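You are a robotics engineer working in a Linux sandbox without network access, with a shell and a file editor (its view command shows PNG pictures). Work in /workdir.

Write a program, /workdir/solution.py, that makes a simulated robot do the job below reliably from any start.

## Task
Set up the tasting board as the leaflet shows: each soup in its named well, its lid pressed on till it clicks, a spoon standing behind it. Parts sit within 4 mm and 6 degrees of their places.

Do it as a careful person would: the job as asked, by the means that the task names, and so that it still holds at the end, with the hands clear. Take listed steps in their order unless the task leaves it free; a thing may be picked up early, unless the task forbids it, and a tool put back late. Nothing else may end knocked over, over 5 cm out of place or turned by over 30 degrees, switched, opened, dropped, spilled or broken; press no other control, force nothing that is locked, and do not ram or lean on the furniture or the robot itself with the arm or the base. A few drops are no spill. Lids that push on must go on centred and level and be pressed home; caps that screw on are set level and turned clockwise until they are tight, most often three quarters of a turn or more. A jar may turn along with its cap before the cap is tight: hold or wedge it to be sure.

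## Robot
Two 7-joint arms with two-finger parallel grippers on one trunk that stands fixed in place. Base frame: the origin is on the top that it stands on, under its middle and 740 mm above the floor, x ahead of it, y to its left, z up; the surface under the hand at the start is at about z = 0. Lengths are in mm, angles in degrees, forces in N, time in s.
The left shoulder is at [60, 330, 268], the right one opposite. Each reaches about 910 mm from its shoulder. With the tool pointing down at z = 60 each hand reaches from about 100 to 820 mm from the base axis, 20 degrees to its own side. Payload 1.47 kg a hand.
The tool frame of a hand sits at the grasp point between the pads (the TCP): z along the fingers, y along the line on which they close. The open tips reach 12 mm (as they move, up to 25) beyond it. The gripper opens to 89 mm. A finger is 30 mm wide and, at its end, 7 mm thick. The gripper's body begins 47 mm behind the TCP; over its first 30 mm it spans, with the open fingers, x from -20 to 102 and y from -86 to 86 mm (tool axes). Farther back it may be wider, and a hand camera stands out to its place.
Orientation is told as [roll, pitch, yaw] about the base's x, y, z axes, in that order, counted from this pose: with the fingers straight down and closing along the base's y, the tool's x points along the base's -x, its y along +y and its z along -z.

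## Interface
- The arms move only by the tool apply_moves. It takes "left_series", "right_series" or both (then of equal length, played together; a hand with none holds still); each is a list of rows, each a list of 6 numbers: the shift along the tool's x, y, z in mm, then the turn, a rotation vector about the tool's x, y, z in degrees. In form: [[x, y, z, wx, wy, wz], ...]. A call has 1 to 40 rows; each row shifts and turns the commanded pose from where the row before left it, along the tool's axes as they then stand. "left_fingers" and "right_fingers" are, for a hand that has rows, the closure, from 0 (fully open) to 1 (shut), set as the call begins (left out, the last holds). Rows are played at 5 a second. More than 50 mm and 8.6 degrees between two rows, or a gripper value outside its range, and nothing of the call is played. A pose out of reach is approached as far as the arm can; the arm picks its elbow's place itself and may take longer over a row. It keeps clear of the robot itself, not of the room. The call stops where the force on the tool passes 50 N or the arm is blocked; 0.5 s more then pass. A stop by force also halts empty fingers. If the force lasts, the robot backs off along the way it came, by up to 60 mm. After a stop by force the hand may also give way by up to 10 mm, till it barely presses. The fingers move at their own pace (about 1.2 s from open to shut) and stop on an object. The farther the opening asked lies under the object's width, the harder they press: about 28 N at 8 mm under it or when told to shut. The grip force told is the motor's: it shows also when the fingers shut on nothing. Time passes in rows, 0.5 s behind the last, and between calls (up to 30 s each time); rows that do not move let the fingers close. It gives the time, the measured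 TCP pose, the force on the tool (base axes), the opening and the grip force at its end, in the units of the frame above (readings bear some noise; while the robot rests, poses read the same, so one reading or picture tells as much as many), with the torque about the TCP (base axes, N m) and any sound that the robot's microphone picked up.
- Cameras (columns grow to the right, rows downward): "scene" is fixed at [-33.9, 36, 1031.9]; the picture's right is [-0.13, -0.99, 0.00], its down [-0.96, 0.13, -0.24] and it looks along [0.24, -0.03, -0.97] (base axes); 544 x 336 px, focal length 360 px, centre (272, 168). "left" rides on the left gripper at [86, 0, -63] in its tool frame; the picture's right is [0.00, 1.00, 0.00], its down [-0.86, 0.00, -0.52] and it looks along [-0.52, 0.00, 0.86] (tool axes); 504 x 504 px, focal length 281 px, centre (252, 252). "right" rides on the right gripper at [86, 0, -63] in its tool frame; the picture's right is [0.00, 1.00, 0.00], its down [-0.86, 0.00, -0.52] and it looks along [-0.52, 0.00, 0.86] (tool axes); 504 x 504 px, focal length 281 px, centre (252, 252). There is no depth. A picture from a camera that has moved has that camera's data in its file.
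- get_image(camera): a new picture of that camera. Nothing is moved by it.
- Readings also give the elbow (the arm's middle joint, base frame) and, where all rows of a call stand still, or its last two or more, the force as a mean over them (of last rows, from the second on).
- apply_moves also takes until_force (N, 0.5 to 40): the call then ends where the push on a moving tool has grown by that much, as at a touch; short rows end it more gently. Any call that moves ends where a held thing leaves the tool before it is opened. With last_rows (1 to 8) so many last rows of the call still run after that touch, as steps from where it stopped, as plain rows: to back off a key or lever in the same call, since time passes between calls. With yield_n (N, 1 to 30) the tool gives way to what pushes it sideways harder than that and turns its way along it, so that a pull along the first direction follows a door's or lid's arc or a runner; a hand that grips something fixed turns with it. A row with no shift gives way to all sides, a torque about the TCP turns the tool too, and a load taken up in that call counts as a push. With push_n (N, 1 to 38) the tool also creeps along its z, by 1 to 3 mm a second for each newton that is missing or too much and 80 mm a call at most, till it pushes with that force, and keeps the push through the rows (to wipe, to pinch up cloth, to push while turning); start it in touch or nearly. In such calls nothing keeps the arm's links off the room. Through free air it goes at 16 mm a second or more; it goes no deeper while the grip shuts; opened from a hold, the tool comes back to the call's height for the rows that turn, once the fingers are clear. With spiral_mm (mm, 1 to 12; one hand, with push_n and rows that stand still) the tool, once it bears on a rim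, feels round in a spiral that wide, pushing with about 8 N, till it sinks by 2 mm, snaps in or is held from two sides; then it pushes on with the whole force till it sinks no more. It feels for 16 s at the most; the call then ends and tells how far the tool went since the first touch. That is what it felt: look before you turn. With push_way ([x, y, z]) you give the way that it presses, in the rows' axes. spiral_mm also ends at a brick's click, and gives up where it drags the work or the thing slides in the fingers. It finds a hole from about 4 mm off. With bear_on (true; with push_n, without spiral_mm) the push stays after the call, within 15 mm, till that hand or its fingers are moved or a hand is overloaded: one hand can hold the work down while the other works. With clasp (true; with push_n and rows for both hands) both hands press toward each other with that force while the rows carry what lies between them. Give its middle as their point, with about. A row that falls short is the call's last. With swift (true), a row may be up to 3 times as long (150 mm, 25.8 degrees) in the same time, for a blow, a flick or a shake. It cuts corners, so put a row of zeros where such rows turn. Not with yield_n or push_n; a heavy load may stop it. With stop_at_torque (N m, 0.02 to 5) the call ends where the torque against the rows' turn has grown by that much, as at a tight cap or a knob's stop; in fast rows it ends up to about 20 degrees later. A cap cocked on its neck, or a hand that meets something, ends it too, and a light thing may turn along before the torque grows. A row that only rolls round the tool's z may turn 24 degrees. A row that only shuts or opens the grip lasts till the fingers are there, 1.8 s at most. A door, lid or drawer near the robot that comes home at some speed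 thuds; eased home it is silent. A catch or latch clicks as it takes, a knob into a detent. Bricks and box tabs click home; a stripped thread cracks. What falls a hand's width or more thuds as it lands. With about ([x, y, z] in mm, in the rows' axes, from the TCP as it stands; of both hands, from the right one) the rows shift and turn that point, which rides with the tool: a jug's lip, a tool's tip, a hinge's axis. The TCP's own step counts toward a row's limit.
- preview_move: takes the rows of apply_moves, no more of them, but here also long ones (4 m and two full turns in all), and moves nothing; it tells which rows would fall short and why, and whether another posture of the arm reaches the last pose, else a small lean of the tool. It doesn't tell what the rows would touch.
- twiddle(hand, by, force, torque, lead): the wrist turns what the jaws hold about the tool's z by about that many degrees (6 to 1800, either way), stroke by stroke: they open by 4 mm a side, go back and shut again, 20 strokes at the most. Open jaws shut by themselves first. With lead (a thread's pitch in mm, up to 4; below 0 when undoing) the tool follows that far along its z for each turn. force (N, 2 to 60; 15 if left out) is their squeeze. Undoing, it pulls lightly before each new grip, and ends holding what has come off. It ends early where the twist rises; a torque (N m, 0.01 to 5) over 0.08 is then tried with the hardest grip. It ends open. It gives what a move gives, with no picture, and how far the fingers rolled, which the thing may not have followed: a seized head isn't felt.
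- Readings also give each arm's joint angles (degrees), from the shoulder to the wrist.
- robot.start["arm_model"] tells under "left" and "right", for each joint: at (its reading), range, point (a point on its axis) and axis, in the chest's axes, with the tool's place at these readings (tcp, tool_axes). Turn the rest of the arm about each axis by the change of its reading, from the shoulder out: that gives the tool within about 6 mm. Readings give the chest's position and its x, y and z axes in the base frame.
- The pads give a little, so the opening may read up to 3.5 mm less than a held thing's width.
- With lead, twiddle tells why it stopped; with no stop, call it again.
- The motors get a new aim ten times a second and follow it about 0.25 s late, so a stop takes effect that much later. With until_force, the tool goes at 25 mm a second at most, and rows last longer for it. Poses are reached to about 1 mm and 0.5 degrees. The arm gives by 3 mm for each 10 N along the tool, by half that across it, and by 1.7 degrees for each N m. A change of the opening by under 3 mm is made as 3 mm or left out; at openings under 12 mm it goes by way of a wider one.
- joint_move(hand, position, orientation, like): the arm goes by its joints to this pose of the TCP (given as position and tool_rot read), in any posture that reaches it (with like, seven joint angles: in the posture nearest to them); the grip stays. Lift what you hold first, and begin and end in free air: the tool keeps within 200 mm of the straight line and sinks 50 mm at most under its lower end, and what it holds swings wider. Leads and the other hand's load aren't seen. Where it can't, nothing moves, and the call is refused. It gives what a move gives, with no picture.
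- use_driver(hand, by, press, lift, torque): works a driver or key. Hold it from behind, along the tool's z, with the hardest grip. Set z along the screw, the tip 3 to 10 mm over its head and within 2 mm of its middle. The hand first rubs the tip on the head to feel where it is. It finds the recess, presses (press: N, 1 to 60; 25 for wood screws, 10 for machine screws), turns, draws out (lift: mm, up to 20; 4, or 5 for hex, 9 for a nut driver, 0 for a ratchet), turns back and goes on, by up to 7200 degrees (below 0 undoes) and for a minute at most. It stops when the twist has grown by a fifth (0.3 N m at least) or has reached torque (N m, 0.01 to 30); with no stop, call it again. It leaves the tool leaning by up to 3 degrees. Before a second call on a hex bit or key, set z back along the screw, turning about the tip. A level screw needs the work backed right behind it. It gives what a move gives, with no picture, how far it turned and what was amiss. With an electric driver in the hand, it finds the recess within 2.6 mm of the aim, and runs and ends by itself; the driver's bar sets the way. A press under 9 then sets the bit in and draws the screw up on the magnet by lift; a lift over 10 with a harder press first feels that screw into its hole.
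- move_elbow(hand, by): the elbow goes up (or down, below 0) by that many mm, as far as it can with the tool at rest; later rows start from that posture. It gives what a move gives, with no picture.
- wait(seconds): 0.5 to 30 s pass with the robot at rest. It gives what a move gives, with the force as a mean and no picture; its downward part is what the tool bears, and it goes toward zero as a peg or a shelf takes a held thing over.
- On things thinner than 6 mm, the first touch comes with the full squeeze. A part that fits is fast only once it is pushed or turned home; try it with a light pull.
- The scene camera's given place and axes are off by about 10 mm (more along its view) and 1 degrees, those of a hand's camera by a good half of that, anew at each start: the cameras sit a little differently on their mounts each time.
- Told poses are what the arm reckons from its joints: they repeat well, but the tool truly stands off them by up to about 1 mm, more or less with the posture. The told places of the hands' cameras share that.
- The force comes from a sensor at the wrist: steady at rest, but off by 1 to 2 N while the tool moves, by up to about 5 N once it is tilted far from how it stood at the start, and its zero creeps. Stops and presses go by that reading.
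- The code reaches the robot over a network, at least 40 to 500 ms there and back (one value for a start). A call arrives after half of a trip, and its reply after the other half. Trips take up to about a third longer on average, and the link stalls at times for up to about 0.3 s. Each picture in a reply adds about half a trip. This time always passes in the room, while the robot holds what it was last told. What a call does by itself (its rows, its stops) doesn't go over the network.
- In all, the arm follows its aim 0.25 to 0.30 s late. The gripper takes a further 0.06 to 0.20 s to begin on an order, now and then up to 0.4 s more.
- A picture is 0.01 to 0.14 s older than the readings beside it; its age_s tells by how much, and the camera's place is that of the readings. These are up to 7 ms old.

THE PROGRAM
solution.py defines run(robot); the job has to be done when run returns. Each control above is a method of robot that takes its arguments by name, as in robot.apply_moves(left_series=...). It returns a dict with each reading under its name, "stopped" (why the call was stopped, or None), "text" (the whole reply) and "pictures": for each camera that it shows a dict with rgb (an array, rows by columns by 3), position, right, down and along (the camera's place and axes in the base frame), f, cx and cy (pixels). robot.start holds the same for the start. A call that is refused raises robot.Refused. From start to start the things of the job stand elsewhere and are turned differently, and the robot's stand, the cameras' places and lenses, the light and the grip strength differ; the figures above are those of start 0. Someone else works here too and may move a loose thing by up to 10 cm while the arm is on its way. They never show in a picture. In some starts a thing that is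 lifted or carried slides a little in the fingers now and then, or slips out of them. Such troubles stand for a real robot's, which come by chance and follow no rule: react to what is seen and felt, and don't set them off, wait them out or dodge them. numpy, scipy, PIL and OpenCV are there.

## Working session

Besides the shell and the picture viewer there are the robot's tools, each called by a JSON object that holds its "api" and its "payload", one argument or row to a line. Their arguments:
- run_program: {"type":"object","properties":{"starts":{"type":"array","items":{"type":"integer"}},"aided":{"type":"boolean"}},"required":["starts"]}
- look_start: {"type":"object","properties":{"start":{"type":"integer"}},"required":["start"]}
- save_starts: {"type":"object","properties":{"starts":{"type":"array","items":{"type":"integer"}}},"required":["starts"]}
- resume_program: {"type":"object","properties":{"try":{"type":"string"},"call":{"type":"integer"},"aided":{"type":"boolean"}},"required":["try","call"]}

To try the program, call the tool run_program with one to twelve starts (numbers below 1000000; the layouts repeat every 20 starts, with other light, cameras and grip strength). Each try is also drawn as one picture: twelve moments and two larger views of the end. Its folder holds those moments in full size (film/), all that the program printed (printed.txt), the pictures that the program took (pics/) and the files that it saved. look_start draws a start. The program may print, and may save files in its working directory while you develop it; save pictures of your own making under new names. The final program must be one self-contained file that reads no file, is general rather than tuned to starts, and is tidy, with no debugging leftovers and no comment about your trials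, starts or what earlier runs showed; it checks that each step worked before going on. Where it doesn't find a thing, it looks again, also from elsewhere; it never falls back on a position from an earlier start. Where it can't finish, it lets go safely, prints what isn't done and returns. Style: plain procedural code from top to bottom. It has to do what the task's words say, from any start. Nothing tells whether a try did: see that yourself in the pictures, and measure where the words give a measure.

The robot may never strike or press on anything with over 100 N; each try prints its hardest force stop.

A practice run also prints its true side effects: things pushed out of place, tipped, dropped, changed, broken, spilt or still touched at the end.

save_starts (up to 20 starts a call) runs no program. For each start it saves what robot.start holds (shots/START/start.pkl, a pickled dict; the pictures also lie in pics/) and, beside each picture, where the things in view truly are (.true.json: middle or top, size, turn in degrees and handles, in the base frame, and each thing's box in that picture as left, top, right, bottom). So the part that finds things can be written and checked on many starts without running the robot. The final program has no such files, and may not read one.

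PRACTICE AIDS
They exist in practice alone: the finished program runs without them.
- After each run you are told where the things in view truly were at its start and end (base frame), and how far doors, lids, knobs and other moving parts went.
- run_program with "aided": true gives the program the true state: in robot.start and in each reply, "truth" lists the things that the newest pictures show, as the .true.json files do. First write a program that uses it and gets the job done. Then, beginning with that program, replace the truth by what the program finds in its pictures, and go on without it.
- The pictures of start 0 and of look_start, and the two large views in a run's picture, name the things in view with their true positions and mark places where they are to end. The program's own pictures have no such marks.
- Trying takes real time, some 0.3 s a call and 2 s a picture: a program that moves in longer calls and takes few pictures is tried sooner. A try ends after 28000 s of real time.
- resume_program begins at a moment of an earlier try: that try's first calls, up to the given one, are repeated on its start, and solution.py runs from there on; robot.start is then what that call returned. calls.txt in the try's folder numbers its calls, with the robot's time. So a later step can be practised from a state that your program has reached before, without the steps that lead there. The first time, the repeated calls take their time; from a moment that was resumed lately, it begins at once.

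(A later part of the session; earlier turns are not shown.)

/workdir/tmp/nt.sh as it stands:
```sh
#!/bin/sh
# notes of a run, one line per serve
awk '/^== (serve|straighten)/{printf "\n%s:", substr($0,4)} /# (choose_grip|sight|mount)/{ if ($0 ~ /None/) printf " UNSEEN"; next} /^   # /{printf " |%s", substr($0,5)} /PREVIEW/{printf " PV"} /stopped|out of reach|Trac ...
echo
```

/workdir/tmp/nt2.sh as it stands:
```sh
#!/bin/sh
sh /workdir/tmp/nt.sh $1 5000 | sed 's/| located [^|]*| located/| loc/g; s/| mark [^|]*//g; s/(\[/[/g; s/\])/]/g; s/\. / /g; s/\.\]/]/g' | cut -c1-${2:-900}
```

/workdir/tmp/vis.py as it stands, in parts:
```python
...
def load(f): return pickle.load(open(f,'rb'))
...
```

```bash
cd /workdir; ls runs/040_start35 | head -30; sh tmp/nt2.sh runs/040_start35 160 | head -70
```

```text
calls.txt
film
film.png
l019.pkl
l021.pkl
l023.pkl
l025.pkl
l027.pkl
l029.pkl
l032.pkl
l034.pkl
l041.pkl
l047.pkl
l050.pkl
l053.pkl
l056.pkl
l058.pkl
l065.pkl
l071.pkl
l074.pkl
l076.pkl
l086.pkl
l088.pkl
l090.pkl
l092.pkl
l094.pkl
l096.pkl
l098.pkl
l100.pkl
l103.pkl

serve cup 120: | held cup [0.1 0.8 1.4] -0.21 0.85 | seat [0 0.1 -0.7 0.1 0.1] | cup [0.7 0 1.5] 0.67
serve cup 40: UNSEEN UNSEEN | held cup [-0.2 0.2 1.1] -0.09 0.95 | seat [-0.1 -0.4 0.7 -0 0.2] | cup [-0 -0.5 0.3] 0.89
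serve cup -40: (left) | loc [324.6 137.6 27.6 2.2 -42.8] 0.83 | TRUE [([0.4, 0.4, -4.6], 0)] | held cup [0 -0.1 2 ] -0.3 0.91 | seat [0.4 0.2 -0.6 -0.1 -0.2] | 
serve cup -120: | held cup [-0.3 -0.7 15.7] 2.88 0.55 | held cup [-0.7 0.3 -0.2] -0.01 0.55 | held cup [0.1 -0.1 0.3] -0.01 0.53 | held cup [-0.1 -0.1 0.1] -0.1
serve cup -120: | held cup [-0.5 -0.2 1.2] -0.22 0.92 | held cup [0 0.2 0 ] -0.21 0.93 | held cup [-0.2 0.1 0.3] -0.21 0.93 | held cup [0.1 -0.1 -0.3] -0.22 0.9
```

```bash
cd /workdir; grep -n "^==" runs/040_start35/log.txt | head -40; sed -n '/== serve cup 40/,/== serve cup -120/p' runs/040_start35/log.txt | cut -c1-230 | head -120
```

```text
1:== meet_board right
14:== survey right
19:== meet_board left
29:== survey left
34:== serve cup 120
35:== fetch cup 120
46:== deliver left cup 120
56:== leave_cup left 120
61:== serve cup 40
62:== fetch cup 40
67:== fetch cup 40
72:== fetch cup 40
83:== deliver left cup 40
93:== leave_cup left 40
98:== serve cup -40
99:== fetch cup -40
110:== deliver left cup -40
115:== hunt cup -40
135:== fetch cup -40
146:== deliver left cup -40
156:== leave_cup left -40
161:== serve cup -120
162:== fetch cup -120
173:== deliver left cup -120
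202:== put_aside left
208:== hunt cup -120
227:== fetch cup -120
238:== deliver left cup -120
267:== put_aside left
273:== hunt cup -120
292:== fetch cup -120
303:== deliver left cup -120
332:== put_aside left
338:== hunt cup -120
357:== fetch cup -120
368:== deliver left cup -120
397:== put_aside left
403:== hunt cup -120
422:== fetch cup -120
433:== deliver left cup -120
== serve cup 40
== fetch cup 40
   # choose_grip cup -> ('left', array([390. , 154.3,  44.2,   0. ,   0. ]), array([390. , 154.3,  45.2,   0. ,  90. ]), array([367.5, -18.8,  54.2,   0. ,  90. ])) cpu 0.37
49 l apply {'left_fingers': 0.21} [389.8, 154.3, 100.0] [0.1, -0.2, 90.1] F [0.0, 0.1, 0.0] w 69.9 q [10, -6, 19, 147, 3, 39, -64] t 89.0 
50 l PIC 
   # sight cup 40 -> None cpu 0.24
== fetch cup 40
   # choose_grip cup -> ('left', array([364. , 189.3,  44.2,   0. ,   0. ]), array([364. , 189.3,  45.2,   0. ,  90. ]), array([367.5, -18.8,  54.2,   0. ,  90. ])) cpu 0.32
52 l apply {'left_fingers': 0.21} [363.3, 189.0, 100.0] [0.1, -0.2, 90.1] F [0.1, -0.1, 0.1] w 69.9 q [10, -14, 16, 154, 6, 39, -69] t 91.7 
53 l PIC 
   # sight cup 40 -> None cpu 0.37
== fetch cup 40
   # choose_grip cup -> ('left', array([339. , 221.3,  44.2,   0. ,   0. ]), array([339. , 221.3,  45.2,   0. ,  45. ]), array([367.5, -18.8,  54.2,   0. ,  45. ])) cpu 0.31
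55 l apply {'left_fingers': 0.21} [338.5, 221.3, 100.1] [0.2, 0.1, 45.1] F [-0.2, 0.4, 0.0] w 69.9 q [16, -21, 5, 161, 3, 40, -116] t 96.0 
56 l PIC split d[0.5, 1.7, -77.1] z[0.0, 45.0] yaw167.0 tilt0
   # sight cup 40 -> [338.7 221.6  44.6   0.    0. ] cpu 0.39
57 l apply  [338.4, 221.7, 80.7] [0.1, 0.0, 45.2] F [0.0, 0.2, 0.0] w 69.9 q [16, -17, 5, 162, 3, 35, -116] t 98.1 
58 l PIC split d[0.6, 1.3, -57.7] z[0.0, 45.0] yaw167.0 tilt0
   # sight cup 40 -> [338.4 221.4  44.7   0.    0. ] cpu 0.37
59 l apply {'until_force': 4} [338.7, 221.5, 55.1] [0.1, 0.0, 45.2] F [0.0, 0.0, -0.1] w 69.9 q [16, -12, 5, 163, 2, 29, -115] t 100.5 
60 l apply {'until_force': 4} [338.1, 222.1, 45.7] [0.1, 0.0, 45.2] F [-0.1, -0.1, 0.1] w 69.9 q [16, -10, 5, 164, 2, 26, -115] t 101.8 
61 l apply {'left_fingers': 0.48} [338.0, 222.1, 45.8] [0.1, 0.0, 45.2] F [-0.3, 0.1, 0.5] w 49.6 q [16, -10, 5, 164, 2, 26, -115] t 103.2 
== deliver left cup 40
63 l apply  [338.1, 221.4, 77.6] [0.1, 0.0, 45.2] F [-0.1, 0.0, -0.7] w 49.6 q [17, -17, 5, 162, 3, 34, -115] t 105.5 
64 l apply  [368.3, -19.2, 92.1] [0.1, 0.0, 45.2] F [0.1, 0.0, -0.6] w 49.6 q [27, 12, 22, 128, -6, 41, -82] t 110.8 
65 l PIC split d[0.7, 1.2, -23.1] z[46.0, 91.0] yaw168.0 tilt0
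   # held cup [-0.2  0.2  1.1] -0.09 0.95
   # mark [-0.  -0.2  0.3  0.   0. ] 1.0
66 l apply  [367.4, -19.1, 77.3] [0.1, 0.0, 45.2] F [0.1, -0.1, -0.3] w 49.6 q [27, 13, 22, 129, -8, 39, -81] t 112.5 
67 l apply {'until_force': 3} [368.1, -19.3, 59.8] [0.1, 0.0, 45.2] F [0.0, -0.1, -0.5] w 49.6 q [28, 16, 21, 129, -9, 37, -79] t 114.0 
68 l apply {'until_force': 3} [367.5, -19.6, 56.4] [0.1, 0.0, 45.2] F [0.0, -0.1, -0.5] w 49.6 q [28, 16, 21, 129, -10, 36, -79] t 115.3 ['TOUCH']
   # seat [-0.1 -0.4  0.7 -0.   0.2]
== leave_cup left 40
69 l apply {'left_fingers': 0.28} [367.5, -19.6, 56.2] [0.1, 0.0, 45.2] F [0.1, -0.1, 0.0] w 63.6 q [28, 16, 21, 129, -10, 36, -79] t 116.6 
70 l apply  [367.6, -19.5, 113.1] [0.0, 0.0, 45.2] F [-0.1, 0.0, -0.1] w 63.6 q [26, 9, 23, 127, -5, 45, -82] t 118.1 
71 l PIC split d[0.4, 0.5, -81.1] z[9.0, 54.0] yaw168.0 tilt0
   # cup [-0.  -0.5  0.3  0.   0. ] 0.89
== serve cup -40
== fetch cup -40
   # choose_grip cup -> ('left', array([381.7, 268.6,  44.2,   0. ,   0. ]), array([381.7, 268.6,  45.2,   0. ,  90. ]), array([367.5, -98.8,  54.2,   0. ,  90. ])) cpu 0.33
73 l apply {'left_fingers': 0.21} [380.7, 268.5, 99.4] [0.4, -0.1, 90.1] F [-0.2, 0.2, -0.2] w 69.5 q [7, -15, 4, 156, 2, 39, -80] t 122.3 
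74 l PIC corn d[1.3, 1.5, -76.4] z[0.0, 45.0] yaw-105.0 tilt0
   # sight cup -40 -> [382.2 268.4  45.    0.    0. ] cpu 0.33
75 l apply  [381.5, 267.9, 79.8] [0.3, 0.0, 90.1] F [0.0, -0.1, 0.0] w 69.5 q [7, -11, 4, 157, 2, 35, -80] t 124.4 
76 l PIC corn d[0.5, 2.1, -56.8] z[0.0, 45.0] yaw-105.0 tilt0
   # sight cup -40 -> [382.3 268.4  45.1   0.    0. ] cpu 0.31
77 l apply {'until_force': 4} [383.1, 268.6, 55.4] [0.3, 0.0, 90.1] F [-0.3, -0.2, 0.2] w 69.5 q [7, -6, 4, 157, 1, 29, -80] t 126.6 
78 l apply {'until_force': 4} [381.3, 268.5, 45.6] [0.3, 0.0, 90.1] F [0.0, -0.2, -0.2] w 69.5 q [7, -4, 4, 158, 1, 27, -80] t 128.0 
79 l apply {'left_fingers': 0.48} [381.5, 268.4, 45.7] [0.3, 0.0, 90.1] F [-0.5, -0.2, 0.4] w 50.0 q [7, -4, 4, 158, 1, 27, -80] t 129.5 
== deliver left cup -40
81 l apply  [382.1, 267.9, 75.8] [0.1, 0.0, 90.1] F [0.0, -0.1, -0.6] w 50.0 q [7, -10, 4, 157, 1, 34, -80] t 131.9 
82 l apply  [317.9, 108.7, 85.5] [0.0, -0.2, 90.1] F [0.0, 0.0, 0.0] w 46.0 q [20, -10, 21, 154, 6, 36, -54] t 134.7 ['stopped in row 12 (left hand): the held thing left the tool; the commanded pose is now the measured one']
83 l apply {'left_fingers': 0.21} [318.1, 108.9, 85.4] [0.1, -0.2, 90.1] F [0.0, -0.1, -0.1] w 69.9 q [20, -10, 21, 154, 6, 36, -54] t 136.0 
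84 l apply  [318.0, 108.9, 180.6] [0.0, -0.1, 90.0] F [-0.1, 0.0, 0.0] w 69.9 q [22, -23, 18, 147, 8, 56, -56] t 137.9 
== hunt cup -40
85 l apply {'left_fingers': 0.0} [317.7, 109.0, 180.4] [0.0, -0.2, 14.3] F [0.0, -0.2, 0.0] w 88.8 q [35, -22, 6, 147, 2, 55, -127] t 141.2 
86 l PIC corn d[7.3, 29.0, -157.4] z[0.0, 45.0] yaw-102.0 tilt0
87 l apply {'left_fingers': 0.0} [318.5, 109.0, 179.7] [0.1, -0.1, 99.3] F [0.0, -0.3, -0.1] w 88.8 q [21, -23, 18, 147, 9, 56, -47] t 145.0 
88 l PIC corn d[6.5, 29.0, -156.7] z[0.0, 45.0] yaw-102.0 tilt0
89 l apply {'left_fingers': 0.0} [318.2, 108.5, 180.9] [-0.1, 0.0, -175.6] F [-0.1, -0.1, 0.2] w 88.8 q [5, -26, 34, 146, 17, 58, 31] t 148.8 
90 l PIC 
91 l apply {'left_fingers': 0.0} [318.2, 108.8, 180.1] [-0.2, -0.2, -95.7] F [-0.1, 0.0, 0.1] w 88.8 q [-11, -33, 48, 146, 28, 61, 102] t 152.4 
92 l PIC corn d[6.8, 29.2, -157.1] z[0.0, 45.0] yaw-102.0 tilt0
   # located [325.1 137.7  26.8   2.5 -80.2] 0.93
93 l apply {'left_fingers': 0.0} [324.9, 138.9, 134.7] [-0.4, -0.1, -91.2] F [0.0, 0.1, -0.2] w 88.8 q [-14, -30, 50, 152, 29, 52, 102] t 158.1 
94 l PIC corn d[0.1, -0.9, -111.7] z[0.0, 45.0] yaw-102.0 tilt0
95 l apply {'left_fingers': 0.0} [325.1, 137.4, 135.0] [-0.1, 0.1, -171.1] F [0.5, -0.1, -0.1] w 88.8 q [2, -24, 35, 153, 18, 48, 31] t 161.7 
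96 l PIC corn d[-0.1, 0.6, -112.0] z[0.0, 45.0] yaw-102.0 tilt0
97 l apply {'left_fingers': 0.0} [325.1, 138.3, 135.1] [-0.2, 0.0, 103.8] F [0.0, -0.5, 0.2] w 88.8 q [17, -21, 19, 153, 9, 47, -47] t 165.4 
98 l PIC corn d[-0.1, -0.3, -112.1] z[0.0, 45.0] yaw-102.0 tilt0
99 l apply {'left_fingers': 0.0} [325.5, 137.9, 135.2] [0.1, -0.1, 19.1] F [0.1, 0.0, 0.0] w 88.8 q [29, -20, 7, 153, 3, 47, -128] t 169.2 
100 l PIC corn d[-0.5, 0.1, -112.2] z[0.0, 45.0] yaw-102.0 tilt0
   # located [324.6 137.6  27.6   2.2 -42.8] 0.83
   # TRUE [(array([ 0.4,  0.4, -4.6]), 0)]
== fetch cup -40
   # choose_grip cup -> ('left', array([325.1, 137.1,  45.5,   0. ,  -0. ]), array([325.1, 137.1,  46.5,   0. ,  90. ]), array([367.5, -98.8,  54.2,   0. ,  90. ])) cpu 0.3
102 l apply {'left_fingers': 0.21} [325.0, 137.6, 101.8] [0.1, -0.1, 89.9] F [0.1, 0.0, 0.0] w 69.9 q [18, -16, 19, 156, 8, 40, -60] t 175.2 
103 l PIC corn d[0.0, 0.4, -78.8] z[0.0, 45.0] yaw-102.0 tilt0
   # sight cup -40 -> [324.5 136.4  45.    0.    0. ] cpu 0.27
104 l apply  [324.0, 136.7, 81.2] [0.1, -0.1, 89.8] F [0.1, -0.2, 0.1] w 69.9 q [17, -12, 20, 157, 7, 35, -59] t 177.4 
105 l PIC corn d[1.0, 1.3, -58.2] z[0.0, 45.0] yaw-102.0 tilt0
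   # sight cup -40 -> [324.6 136.2  45.    0.    0. ] cpu 0.31
106 l apply {'until_force': 4} [325.0, 135.8, 55.9] [0.1, -0.1, 89.9] F [0.0, -0.1, 0.1] w 69.9 q [16, -7, 21, 157, 5, 29, -57] t 179.7 
107 l apply {'until_force': 4} [324.3, 136.7, 45.6] [0.1, -0.1, 89.8] F [0.1, -0.2, 0.1] w 69.9 q [16, -5, 21, 158, 4, 27, -57] t 181.0 
108 l apply {'left_fingers': 0.48} [324.6, 136.6, 46.7] [0.1, -0.1, 89.8] F [-0.2, 0.0, 0.4] w 49.6 q [16, -5, 21, 158, 4, 27, -57] t 183.0 
== deliver left cup -40
110 l apply  [324.5, 136.1, 77.1] [0.1, -0.1, 89.8] F [-0.1, -0.2, -0.5] w 49.6 q [17, -11, 20, 157, 7, 34, -59] t 185.3 
111 l apply  [366.5, -98.7, 91.6] [0.1, -0.1, 89.8] F [0.1, -0.2, -0.5] w 49.6 q [28, 24, 29, 113, -15, 47, -25] t 190.6 
112 l PIC corn d[0.5, 0.7, -24.6] z[45.0, 90.0] yaw-102.0 tilt0
   # held cup [ 0.  -0.1  2. ] -0.3 0.91
   # mark [ 0.2 -0.4  0.4  0.   0. ] 1.0
113 l apply  [366.8, -98.8, 78.3] [0.1, -0.1, 89.8] F [0.1, -0.1, -0.5] w 49.6 q [28, 25, 28, 114, -16, 45, -24] t 192.2 
114 l apply {'until_force': 3} [367.3, -99.2, 59.9] [0.1, -0.1, 89.8] F [0.1, 0.0, -0.4] w 49.6 q [29, 27, 27, 114, -18, 43, -24] t 193.8 
115 l apply {'until_force': 3} [368.0, -98.5, 55.6] [0.1, -0.1, 89.8] F [0.0, -0.1, 0.5] w 49.6 q [29, 28, 27, 114, -18, 42, -23] t 195.1 ['TOUCH']
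   # seat [ 0.4  0.2 -0.6 -0.1 -0.2]
== leave_cup left -40
116 l apply {'left_fingers': 0.28} [368.1, -98.5, 55.6] [0.1, -0.1, 89.8] F [0.1, -0.2, 0.2] w 63.6 q [29, 28, 27, 114, -18, 42, -23] t 196.4 
117 l apply  [368.2, -98.2, 114.4] [0.1, 0.0, 89.9] F [-0.1, 0.0, -0.3] w 63.6 q [27, 21, 30, 112, -14, 50, -26] t 197.9 
118 l PIC corn d[-0.2, 1.2, -82.4] z[9.0, 54.0] yaw-102.0 tilt0
   # cup [0.  0.4 0.5 0.  0. ] 0.83
== serve cup -120
```

View /workdir/runs/040_start35/film.png

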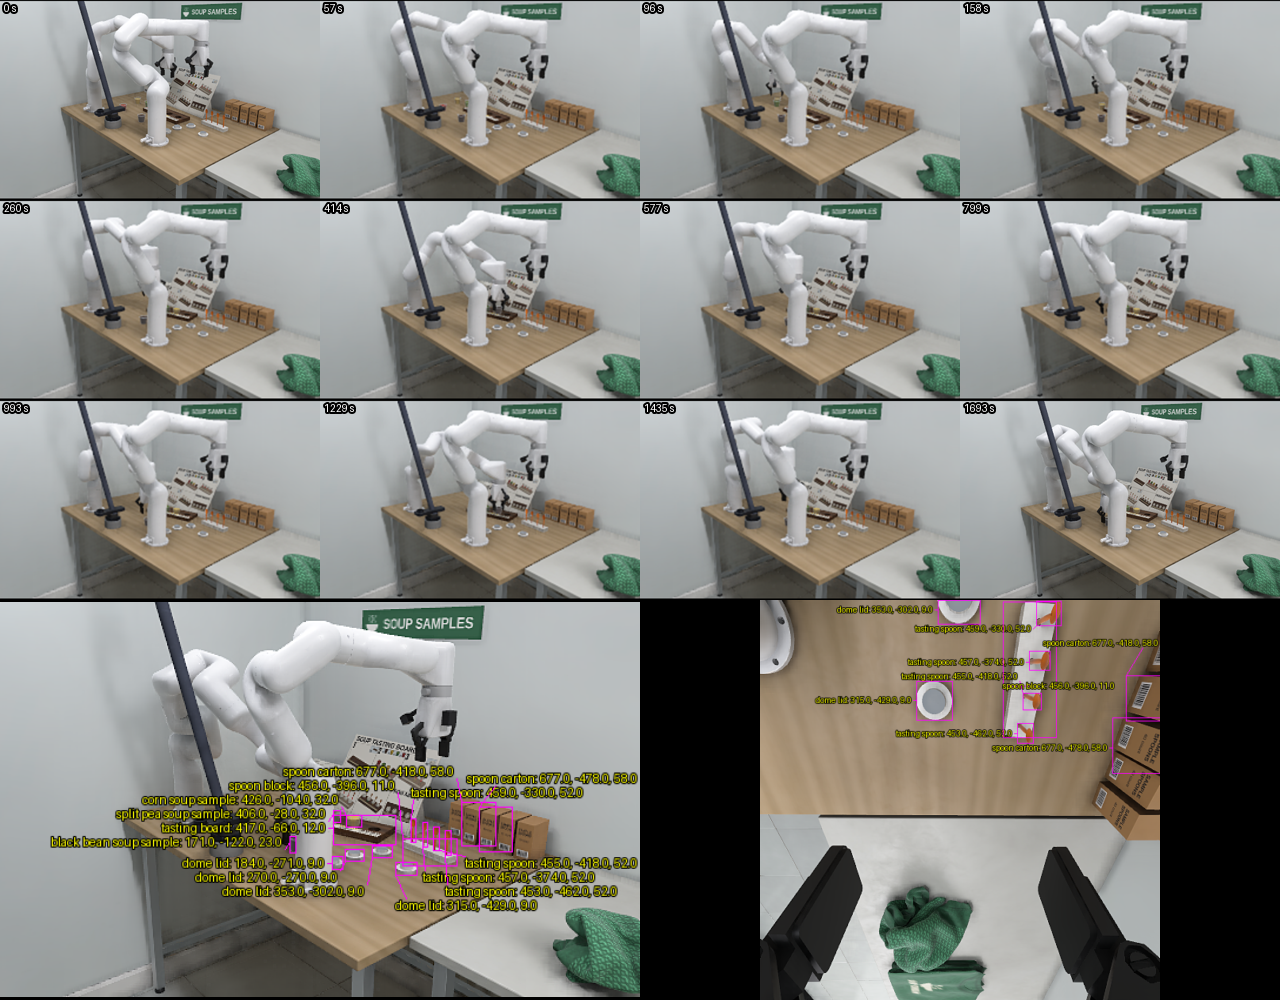

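```bash
cd /workdir; sed -n '161,207p' runs/040_start35/log.txt | cut -c1-260; python3 - <<'E'
import pickle,glob
for f in sorted(glob.glob('runs/040_start35/l1[0-6]*.pkl')):
    d=pickle.load(open(f,'rb'))
    print(f[-8:],[ (t['centre'],t['yaw']) for t in d['truth'] or [] if t['name']=='tasting board'])
E
```

```text
== serve cup -120
== fetch cup -120
   # choose_grip cup -> ('left', array([174. , -48.7,  44.2,   0. ,   0. ]), array([174. , -48.7,  45.2,   0. ,  75. ]), array([ 367.5, -178.8,   54.2,    0. ,   75. ])) cpu 0.29
120 l apply {'left_fingers': 0.21} [173.2, -48.1, 101.3] [0.0, -0.1, 75.0] F [0.0, -0.1, 0.4] w 69.5 q [30, -3, 44, 143, 3, 40, -34] t 202.2 
121 l PIC black d[2.8, 0.1, -78.3] z[0.0, 45.0] yaw65.0 tilt0
   # sight cup -120 -> [175.2 -49.   44.6   0.    0. ] cpu 0.33
122 l apply  [174.6, -49.0, 81.4] [0.0, -0.1, 75.0] F [-0.1, -0.2, 0.0] w 69.5 q [29, 1, 44, 143, -1, 36, -31] t 204.3 
123 l PIC black d[1.4, 1.0, -58.4] z[0.0, 45.0] yaw65.0 tilt0
   # sight cup -120 -> [175.1 -49.1  44.9   0.    0. ] cpu 0.3
124 l apply {'until_force': 4} [174.9, -48.7, 56.8] [0.0, -0.1, 75.0] F [0.0, 0.0, 0.2] w 69.5 q [30, 6, 42, 144, -8, 32, -26] t 206.6 
125 l apply {'until_force': 4} [175.4, -49.0, 46.8] [0.0, -0.1, 75.0] F [0.1, 0.0, 0.3] w 69.5 q [31, 8, 41, 144, -11, 30, -24] t 207.9 
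126 l apply {'left_fingers': 0.48} [175.4, -48.9, 46.9] [0.1, -0.1, 75.0] F [-0.1, 0.2, 0.7] w 49.6 q [30, 8, 41, 144, -11, 30, -24] t 209.6 
== deliver left cup -120
128 l apply  [175.3, -49.7, 79.0] [-0.1, 0.0, 74.9] F [-0.1, -0.4, -0.5] w 50.0 q [29, 2, 44, 143, -2, 35, -30] t 212.6 
129 l apply  [367.5, -177.7, 93.4] [-0.1, -0.1, 74.9] F [0.0, -0.2, -0.5] w 50.0 q [33, 36, 31, 95, -22, 55, -33] t 216.6 
130 l PIC black d[-1.5, -0.3, -38.4] z[30.0, 80.0] yaw64.0 tilt4
   # held cup [-0.3 -0.7 15.7] 2.88 0.55
   # mark [ 2.9 -5.4 -0.9  0.   0. ] 0.33
131 l apply  [367.4, -178.3, 220.6] [0.0, 0.0, 74.9] F [-0.4, -0.1, -0.4] w 50.0 q [32, 28, 34, 85, -16, 72, -36] t 219.6 
132 l PIC black d[-0.4, 0.3, -37.6] z[158.0, 208.0] yaw64.0 tilt4
133 l apply  [367.0, -177.9, 109.2] [-0.1, 0.0, 74.9] F [0.1, -0.1, -0.5] w 50.0 q [33, 35, 31, 94, -21, 57, -33] t 223.2 
134 l apply  [366.5, -179.5, 109.2] [-0.2, -3.0, 75.0] F [0.0, 0.0, -0.4] w 50.0 q [36, 36, 30, 91, -22, 61, -32] t 224.3 
135 l PIC black d[-0.5, 2.5, -38.2] z[47.0, 95.0] yaw64.0 tilt3
   # held cup [-0.7  0.3 -0.2] -0.01 0.55
   # mark [0. 0. 0. 0. 0.] 0.0
136 l apply  [366.4, -178.8, 220.9] [0.1, -3.1, 74.9] F [0.1, -0.1, -0.5] w 50.0 q [36, 30, 32, 81, -18, 76, -35] t 227.0 
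137 l PIC black d[-0.4, 2.8, -38.9] z[158.0, 207.0] yaw64.0 tilt3
138 l apply  [366.4, -178.5, 109.0] [0.1, -3.2, 74.9] F [0.3, -0.1, -0.5] w 50.0 q [36, 36, 30, 91, -22, 61, -32] t 230.8 
139 l apply  [366.6, -178.6, 109.4] [0.1, -3.1, 74.9] F [0.1, -0.1, -0.4] w 50.0 q [36, 36, 30, 91, -22, 61, -32] t 231.6 
140 l PIC black d[-0.6, 2.6, -38.4] z[47.0, 95.0] yaw64.0 tilt3
   # held cup [ 0.1 -0.1  0.3] -0.01 0.53
   # mark [0. 0. 0. 0. 0.] 0.0
141 l apply  [366.6, -179.1, 221.2] [0.1, -3.1, 74.9] F [0.2, -0.1, -0.4] w 50.0 q [36, 30, 32, 81, -18, 76, -35] t 234.4 
142 l PIC black d[-0.6, 2.1, -38.2] z[159.0, 207.0] yaw64.0 tilt3
143 l apply  [366.5, -178.8, 108.9] [0.1, -3.2, 74.9] F [0.2, 0.2, -0.6] w 50.0 q [35, 36, 31, 91, -23, 61, -32] t 238.1 
144 l apply  [366.7, -178.5, 109.5] [0.1, -3.1, 74.9] F [0.2, 0.0, -0.4] w 50.0 q [35, 36, 31, 91, -23, 61, -32] t 239.1 
145 l PIC black d[-0.7, 2.5, -38.5] z[47.0, 95.0] yaw64.0 tilt3
   # held cup [-0.1 -0.1  0.1] -0.12 0.55
   # mark [0. 0. 0. 0. 0.] 0.0
146 l apply  [367.0, -179.2, 220.4] [0.1, -3.1, 74.9] F [0.1, 0.0, -0.7] w 50.0 q [35, 31, 34, 81, -19, 76, -35] t 241.8 
147 l PIC black d[-1.0, 2.2, -38.4] z[158.0, 206.0] yaw64.0 tilt3
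== put_aside left
149 l apply  [169.7, -80.7, 115.4] [0.2, -3.0, 104.6] F [0.0, -0.2, -0.5] w 50.0 q [35, 4, 40, 133, -3, 47, 2] t 246.7 
150 l apply {'until_force': 3} [170.5, -82.2, 61.4] [0.2, -3.0, 104.6] F [0.2, -0.2, -0.4] w 50.0 q [37, 13, 38, 134, -12, 39, 9] t 250.0 ['TOUCH']
151 l apply {'left_fingers': 0.19} [170.4, -82.3, 61.4] [0.2, -3.0, 104.6] F [0.1, -0.2, -0.3] w 72.0 q [37, 13, 38, 134, -12, 39, 9] t 251.7 
152 l apply {'left_fingers': 0.19} [170.4, -82.2, 61.3] [0.2, -3.0, 104.6] F [0.2, -0.3, 0.0] w 72.0 q [37, 13, 38, 134, -12, 39, 9] t 252.6 
153 l apply  [170.5, -82.2, 180.6] [0.2, -3.0, 104.6] F [0.2, -0.2, 0.1] w 72.0 q [34, -4, 40, 128, 3, 58, -3] t 254.5 
l100.pkl [([369.0, -58.0, 12.0], -90.0)]
l103.pkl [([369.0, -58.0, 12.0], -90.0)]
l105.pkl [([369.0, -58.0, 12.0], -90.0)]
l112.pkl [([369.0, -58.0, 12.0], -90.0)]
l118.pkl [([369.0, -58.0, 12.0], -90.0)]
l121.pkl [([369.0, -58.0, 12.0], -90.0)]
l123.pkl [([369.0, -58.0, 12.0], -90.0)]
l130.pkl [([417.0, -66.0, 12.0], -75.0)]
l132.pkl [([417.0, -66.0, 12.0], -75.0)]
l135.pkl [([417.0, -66.0, 12.0], -75.0)]
l137.pkl [([417.0, -66.0, 12.0], -75.0)]
l140.pkl [([417.0, -66.0, 12.0], -75.0)]
l142.pkl [([417.0, -66.0, 12.0], -75.0)]
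l145.pkl [([417.0, -66.0, 12.0], -75.0)]
l147.pkl [([417.0, -66.0, 12.0], -75.0)]
l155.pkl [([417.0, -66.0, 12.0], -75.0)]
l157.pkl [([417.0, -66.0, 12.0], -75.0)]
l159.pkl [([417.0, -66.0, 12.0], -75.0)]
l161.pkl [([417.0, -66.0, 12.0], -75.0)]
l163.pkl [([417.0, -66.0, 12.0], -75.0)]
l165.pkl [([417.0, -66.0, 12.0], -75.0)]
l167.pkl [([417.0, -66.0, 12.0], -75.0)]
l169.pkl [([417.0, -66.0, 12.0], -75.0)]
```

```bash
cd /workdir/tmp; cat off.py; cat h2.py; python3 h2.py 3 040_start35/l130 040_start35/l132 040_start35/l155 040_start35/l157 040_start35/l159 040_start35/l161
```

```text
import pickle,glob,time,numpy as np,cv2
np.set_printoptions(precision=2,suppress=True,linewidth=170)
for f in ('a_head','b_motion','c_vision','d_plan'): exec(compile(open(f'/workdir/src/{f}.py').read(),f,'exec'))
for _h in SIDE: mount[_h]=np.zeros(6);white[_h]=np.ones(3)*220
def lv(f):
    d=pickle.load(open(f,'rb'));h='left' if f.split('/')[-1][0]=='l' else 'right'
    readings.update(d['r']);mount.update(d.get('mount',{}));white.update(d.get('white',{}));world.update(d.get('world',{}));v=make_view(h,d['pic']);v['truth']=d.get('truth');return v
def truth(run):
    T={}
    for f in glob.glob(run+'/*.pkl'):
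        for t in pickle.load(open(f,'rb'))['truth'] or []: T[(t['name'],tuple(t['centre']))]=t
    return list(T.values())
RUNS=[r for r in sorted(glob.glob('/workdir/runs/009_*')) if not r.endswith('25')]+['/workdir/runs/008_start15']
def draw(v,items,f=None):
    im=v['rgb'].copy();im[v['free']==0]=im[v['free']==0]*.6+[60,0,60];im=np.ascontiguousarray(im.astype(np.uint8)[...,::-1])
    for name,pose in items:
        for p in project(v,placed(pose,OUTLINES[name][1][:,:3])): cv2.circle(im,(int(round(p[0])),int(round(p[1]))),1,(0,255,255),-1)
    return im[::-1,::-1]
def sheet(ims,cols,f='/workdir/tmp/a.png',sc=1):
    ims=[cv2.resize(i,None,fx=sc,fy=sc,interpolation=cv2.INTER_AREA) for i in ims]
    while len(ims)%cols: ims.append(ims[0]*0)
    cv2.imwrite(f,np.vstack([np.hstack(ims[r:r+cols]) for r in range(0,len(ims),cols)]))
def bake(v):
    v['told place'],v['told axes']=camera(v);v['white']=white[v['hand']].copy()
    for h in SIDE: mount[h]=np.zeros(6)
    return v
from off import *
import sys
ims=[]
for f in sys.argv[2:]:
    v=lv('/workdir/runs/'+f+'.pkl');ims.append(np.ascontiguousarray(v['rgb'].astype(np.uint8)[::-1,::-1,::-1]))
sheet(ims,int(sys.argv[1]))
```

View /workdir/tmp/a.png

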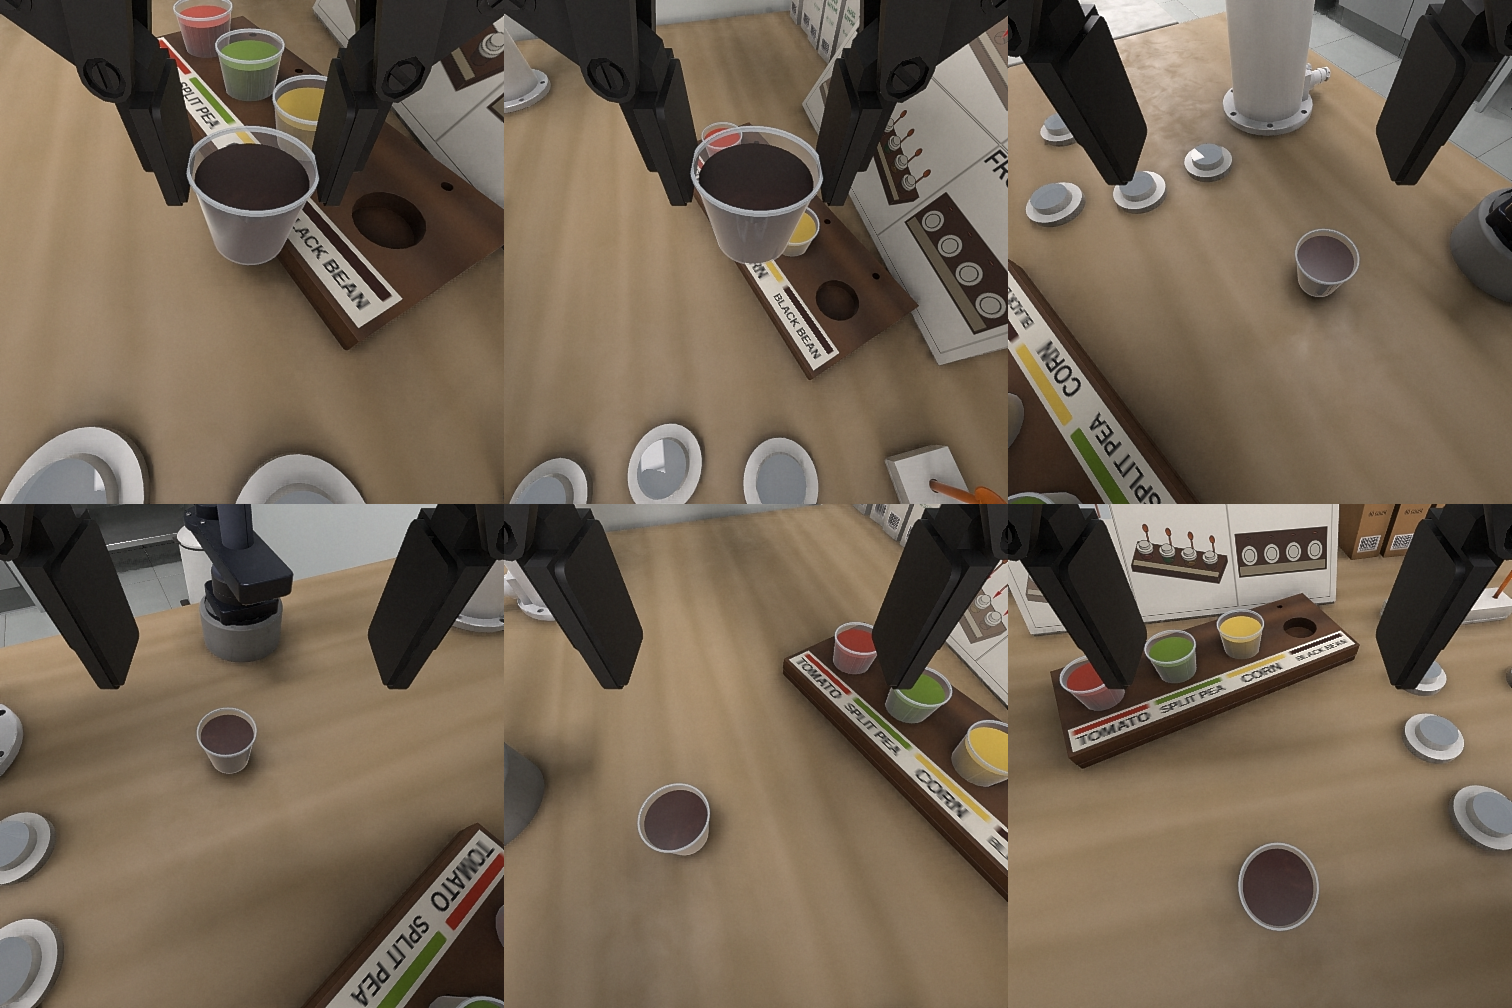

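```bash
cd /workdir; grep -l BOARD runs/*/log.txt; grep -B8 -A8 BOARD runs/040_start36/log.txt | cut -c1-220; python3 - <<'E'
import pickle,glob,collections
for r in sorted(glob.glob('runs/0[23][0-9]_start*')+glob.glob('runs/04*_start*')):
    S=[]
    for f in sorted(glob.glob(r+'/[lr][0-9]*.pkl'),key=lambda f:f[-7:]):
        try: d=pickle.load(open(f,'rb'))
        except Exception: continue
        for t in d['truth'] or []:
            if t['name']=='tasting board':
                k=(tuple(t['centre'][:2]),t['yaw'])
                if not S or max(abs(k[0][0]-S[-1][0][0]),abs(k[0][1]-S[-1][0][1]),abs(k[1]-S[-1][1]))>1.5: S.append(k+(f[-8:-4],))
    if len(S)>1: print(r,S)
E
```

```text
runs/030_start4/log.txt
runs/030_start7/log.txt
runs/030_start8/log.txt
runs/035_start10/log.txt
runs/037_start0/log.txt
runs/040_start36/log.txt
115 r apply  [193.6, -68.0, 63.4] [0.1, 0.0, -75.1] F [-0.1, 0.0, 0.1] w 36.9 q [24, -19, 44, 163, 24, 33, -59] t 201.2 
116 r apply  [420.6, 212.3, 119.1] [0.1, -0.1, -75.1] F [-0.1, -0.3, 0.2] w 36.0 q [34, 47, 35, 74, -28, 67, -34] t 207.4 
117 r PIC tomato d[-2.6, -0.3, -87.1] z[9.0, 54.0] yaw78.0 tilt0 | lid d[4.4, -4.3, -52.1] z[41.0, 92.0] yaw-154.0 tilt28
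   # held lid [ 0.9 -0.4 15.4] -7.65 0.27
   # mark [2.  2.  1.1 0.  0. ] 0.3
118 r apply  [420.6, 212.3, 119.9] [0.0, -0.1, -75.1] F [-0.1, -0.2, 0.1] w 28.4 q [34, 47, 35, 74, -28, 67, -34] t 208.9 ['stopped in row 1 (right hand): the held thing left the tool; the commanded pose is now the measu
119 r apply  [419.0, 211.9, 220.1] [0.0, -0.1, -75.1] F [-0.1, -0.3, 0.1] w 28.4 q [36, 43, 36, 63, -24, 81, -37] t 211.3 
120 r PIC tomato d[-1.0, 0.1, -188.1] z[9.0, 54.0] yaw78.0 tilt0
   # BOARD [-1.3 -0.1  0.   0.  -0.2] 0.99 40 40
121 r apply  [418.7, 212.1, 119.0] [0.0, -0.1, -75.1] F [-0.2, -0.2, 0.3] w 28.4 q [34, 47, 34, 74, -27, 67, -34] t 214.8 
122 r apply  [418.7, 212.1, 119.1] [0.0, -0.1, -75.1] F [-0.4, -0.1, 0.3] w 28.4 q [34, 47, 34, 74, -27, 67, -34] t 215.8 
123 r apply {'right_fingers': 0.41} [418.7, 212.1, 119.1] [0.0, -0.1, -75.1] F [-0.3, -0.1, 0.1] w 52.4 q [34, 47, 34, 74, -27, 67, -34] t 217.4 
124 r apply  [418.3, 212.5, 180.2] [0.1, -0.1, -75.1] F [-0.3, -0.3, 0.1] w 52.4 q [35, 44, 35, 69, -24, 75, -36] t 219.2 
== hunt lid 120
125 r apply  [418.5, 212.2, 259.5] [0.0, -0.1, -75.1] F [-0.7, 0.0, -0.4] w 52.4 q [38, 43, 35, 56, -23, 87, -38] t 221.0 
126 r joint  [349.5, -340.5, 329.9] [0.0, -0.1, -89.8] F [-0.4, -0.1, 0.2] w 52.4 q [0, -37, -1, 133, -1, 84, -91] t 223.5 
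127 l apply {'left_fingers': 0.0} [417.9, 211.5, 180.1] [0.4, 0.2, 36.7] F [0.1, 0.0, 0.5] w 88.8 q [-23, -18, 40, 140, 14, 56, -136] t 226.4 
runs/020_start15 [((369.0, -58.0), -90.0, 'l003'), ((344.0, -125.0), -88.0, 'l046')]
runs/027_start15 [((369.0, -58.0), -90.0, 'r003'), ((366.0, -58.0), -89.0, 'r023'), ((362.0, -57.0), -90.0, 'r279')]
runs/030_start7 [((419.0, -8.0), -90.0, '3001'), ((410.0, -7.0), -87.0, '4473'), ((419.0, -8.0), -90.0, '2473'), ((410.0, -7.0), -87.0, '4476'), ((419.0, -8.0), -90.0, '2477'), ((408.0, -7.0), -87.0, '4483'), ((419.0, -8.0), -90.0, '3484'), ((408.0, -7.0), -87.0, '4490'), ((419.0, -8.0), -90.0, '1491'), ((408.0, -7.0), -87.0, '4497'), ((419.0, -8.0), -90.0, '1497'), ((408.0, -7.0), -87.0, '4826'), ((419.0, -8.0), -90.0, '1827'), ((408.0, -7.0), -87.0, '4830'), ((419.0, -8.0), -90.0, '2831'), ((408.0, -7.0), -87.0, '4838'), ((419.0, -8.0), -90.0, '1839'), ((408.0, -7.0), -87.0, '4850'), ((419.0, -8.0), -90.0, 'r851'), ((408.0, -7.0), -87.0, '4854'), ((419.0, -8.0), -90.0, '2854'), ((408.0, -7.0), -87.0, '4862'), ((419.0, -8.0), -90.0, '2862'), ((408.0, -7.0), -87.0, '4874'), ((419.0, -8.0), -90.0, 'l874'), ((408.0, -7.0), -87.0, '4878'), ((419.0, -8.0), -90.0, '2879'), ((408.0, -7.0), -87.0, '4886'), ((419.0, -8.0), -90.0, '3886'), ((408.0, -7.0), -87.0, '4888'), ((419.0, -8.0), -90.0, '3888'), ((408.0, -7.0), -87.0, '4897'), ((419.0, -8.0), -90.0, '1897'), ((408.0, -7.0), -87.0, '4906'), ((419.0, -8.0), -90.0, '3907'), ((408.0, -7.0), -87.0, '4916'), ((419.0, -8.0), -90.0, '2918'), ((408.0, -7.0), -87.0, '4918'), ((419.0, -8.0), -90.0, 'l918'), ((408.0, -7.0), -87.0, '4927'), ((419.0, -8.0), -90.0, 'l928'), ((408.0, -7.0), -87.0, '4937'), ((419.0, -8.0), -90.0, 'r937'), ((408.0, -7.0), -87.0, '4939'), ((419.0, -8.0), -90.0, 'r939'),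 ((408.0, -7.0), -87.0, '4948'), ((419.0, -8.0), -90.0, 'r948'), ((408.0, -7.0), -87.0, '4957'), ((419.0, -8.0), -90.0, 'r958'), ((408.0, -7.0), -87.0, '4967'), ((419.0, -8.0), -90.0, '1968')]
runs/030_start8 [((419.0, 92.0), -90.0, 'r003'), ((420.0, 99.0), -89.0, 'r553')]
runs/036_start7 [((419.0, -8.0), -90.0, 'r003'), ((417.0, -8.0), -90.0, 'r252')]
runs/040_start35 [((369.0, -58.0), -90.0, 'r005'), ((417.0, -66.0), -75.0, 'l130')]
```

```bash
cd /workdir; ls runs/020_start15 | tr '\n' ' ' | cut -c1-300; echo; awk '$1>=30 && $1<=47' runs/020_start15/log.txt | grep -v "^ *#" | cut -c1-240 | head -30; cat runs/020_start15/printed.txt | head
```

```text
calls.txt film film.png l003.pkl l005.pkl l014.pkl l016.pkl l019.pkl l021.pkl l030.pkl l032.pkl l035.pkl l037.pkl l046.pkl l048.pkl l051.pkl l053.pkl l062.pkl l064.pkl log.txt pics printed.txt solution.py 

30 l PIC tomato d[-5.0, 7.1, -158.9] z[7.0, 78.0] yaw-145.0 tilt93
31 l apply {'left_fingers': 0.0} [368.1, -18.1, 200.5] [0.3, 0.1, 141.5] F [0.1, 0.1, -0.2] w 88.8 q [20, 1, 28, 121, 0, 58, 10] t 113.0 
32 l PIC tomato d[-5.1, 7.1, -158.5] z[7.0, 78.0] yaw-145.0 tilt93
34 l apply {'left_fingers': 0.21} [381.3, 267.8, 99.4] [0.1, 0.1, -179.9] F [0.0, 0.1, -0.2] w 69.9 q [0, -15, 12, 156, 5, 39, 7] t 116.5 
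35 l PIC corn d[0.7, 2.2, -76.4] z[0.0, 45.0] yaw-105.0 tilt0
36 l apply  [382.6, 268.7, 79.9] [0.1, 0.1, -179.9] F [-0.1, 0.1, 0.0] w 69.9 q [-1, -11, 12, 157, 4, 34, 8] t 118.4 
37 l PIC corn d[-0.6, 1.3, -56.9] z[0.0, 45.0] yaw-105.0 tilt0
38 l apply {'until_force': 4} [381.9, 268.6, 54.9] [0.1, 0.1, -179.9] F [-0.3, 0.3, -0.1] w 69.9 q [-1, -7, 12, 158, 3, 29, 8] t 120.7 
39 l apply {'until_force': 4} [383.2, 269.3, 45.4] [0.1, 0.1, -179.9] F [-0.1, 0.0, 0.1] w 69.9 q [-2, -4, 12, 158, 2, 26, 9] t 122.0 
40 l apply {'left_fingers': 0.48} [383.1, 269.3, 45.4] [0.2, 0.1, -179.9] F [-0.1, -0.1, 0.4] w 50.1 q [-1, -4, 12, 158, 2, 26, 9] t 123.2 
41 l apply  [383.0, 269.5, 76.2] [0.1, 0.1, -179.9] F [-0.1, 0.1, -0.6] w 50.1 q [-1, -11, 12, 157, 4, 33, 8] t 125.4 
42 l apply  [374.8, -51.1, 80.6] [0.5, 0.3, -179.7] F [3.0, 4.1, 4.8] w 49.5 q [24, 18, 28, 122, -13, 41, 60] t 130.2 
43 l apply {'left_fingers': 0.37} [367.4, -98.8, 92.6] [0.4, 0.1, -180.0] F [0.1, 0.1, -0.2] w 56.4 q [29, 23, 28, 114, -14, 46, 64] t 132.2 
44 l apply  [367.5, -98.3, 201.6] [0.5, 0.1, -180.0] F [0.1, -0.1, -0.3] w 56.4 q [27, 14, 30, 107, -8, 61, 60] t 134.1 
45 l apply {'left_fingers': 0.0} [367.4, -98.1, 201.3] [-0.2, 0.3, 45.8] F [-0.2, -0.2, -0.3] w 88.5 q [10, 17, 49, 106, -14, 62, -70] t 138.8 
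46 l PIC corn d[7.6, 0.1, -155.3] z[23.0, 68.0] yaw-101.0 tilt0
47 l apply {'left_fingers': 0.0} [367.3, -98.3, 200.7] [0.2, 0.2, 136.0] F [-0.2, -0.2, -0.1] w 88.5 q [22, 14, 36, 106, -9, 62, 17] t 142.4 
cup 120 [368.  63.  92.] [([371.0, 59.0, 38.0], 51)]
cup 40 [368. -18.  92.] [([363.0, -11.0, 42.0], 93), ([368.0, 66.0, 38.0], 53)]
cup -40 [369. -97.  92.] [([332.0, -105.0, 46.0], 180), ([375.0, -98.0, 46.0], 0)]
cup -120 [ 354. -173.   78.] [([332.0, -105.0, 46.0], 180), ([375.0, -98.0, 46.0], 0), ([312.0, -169.0, 46.0], 0)]
elbow 394 done 0
```

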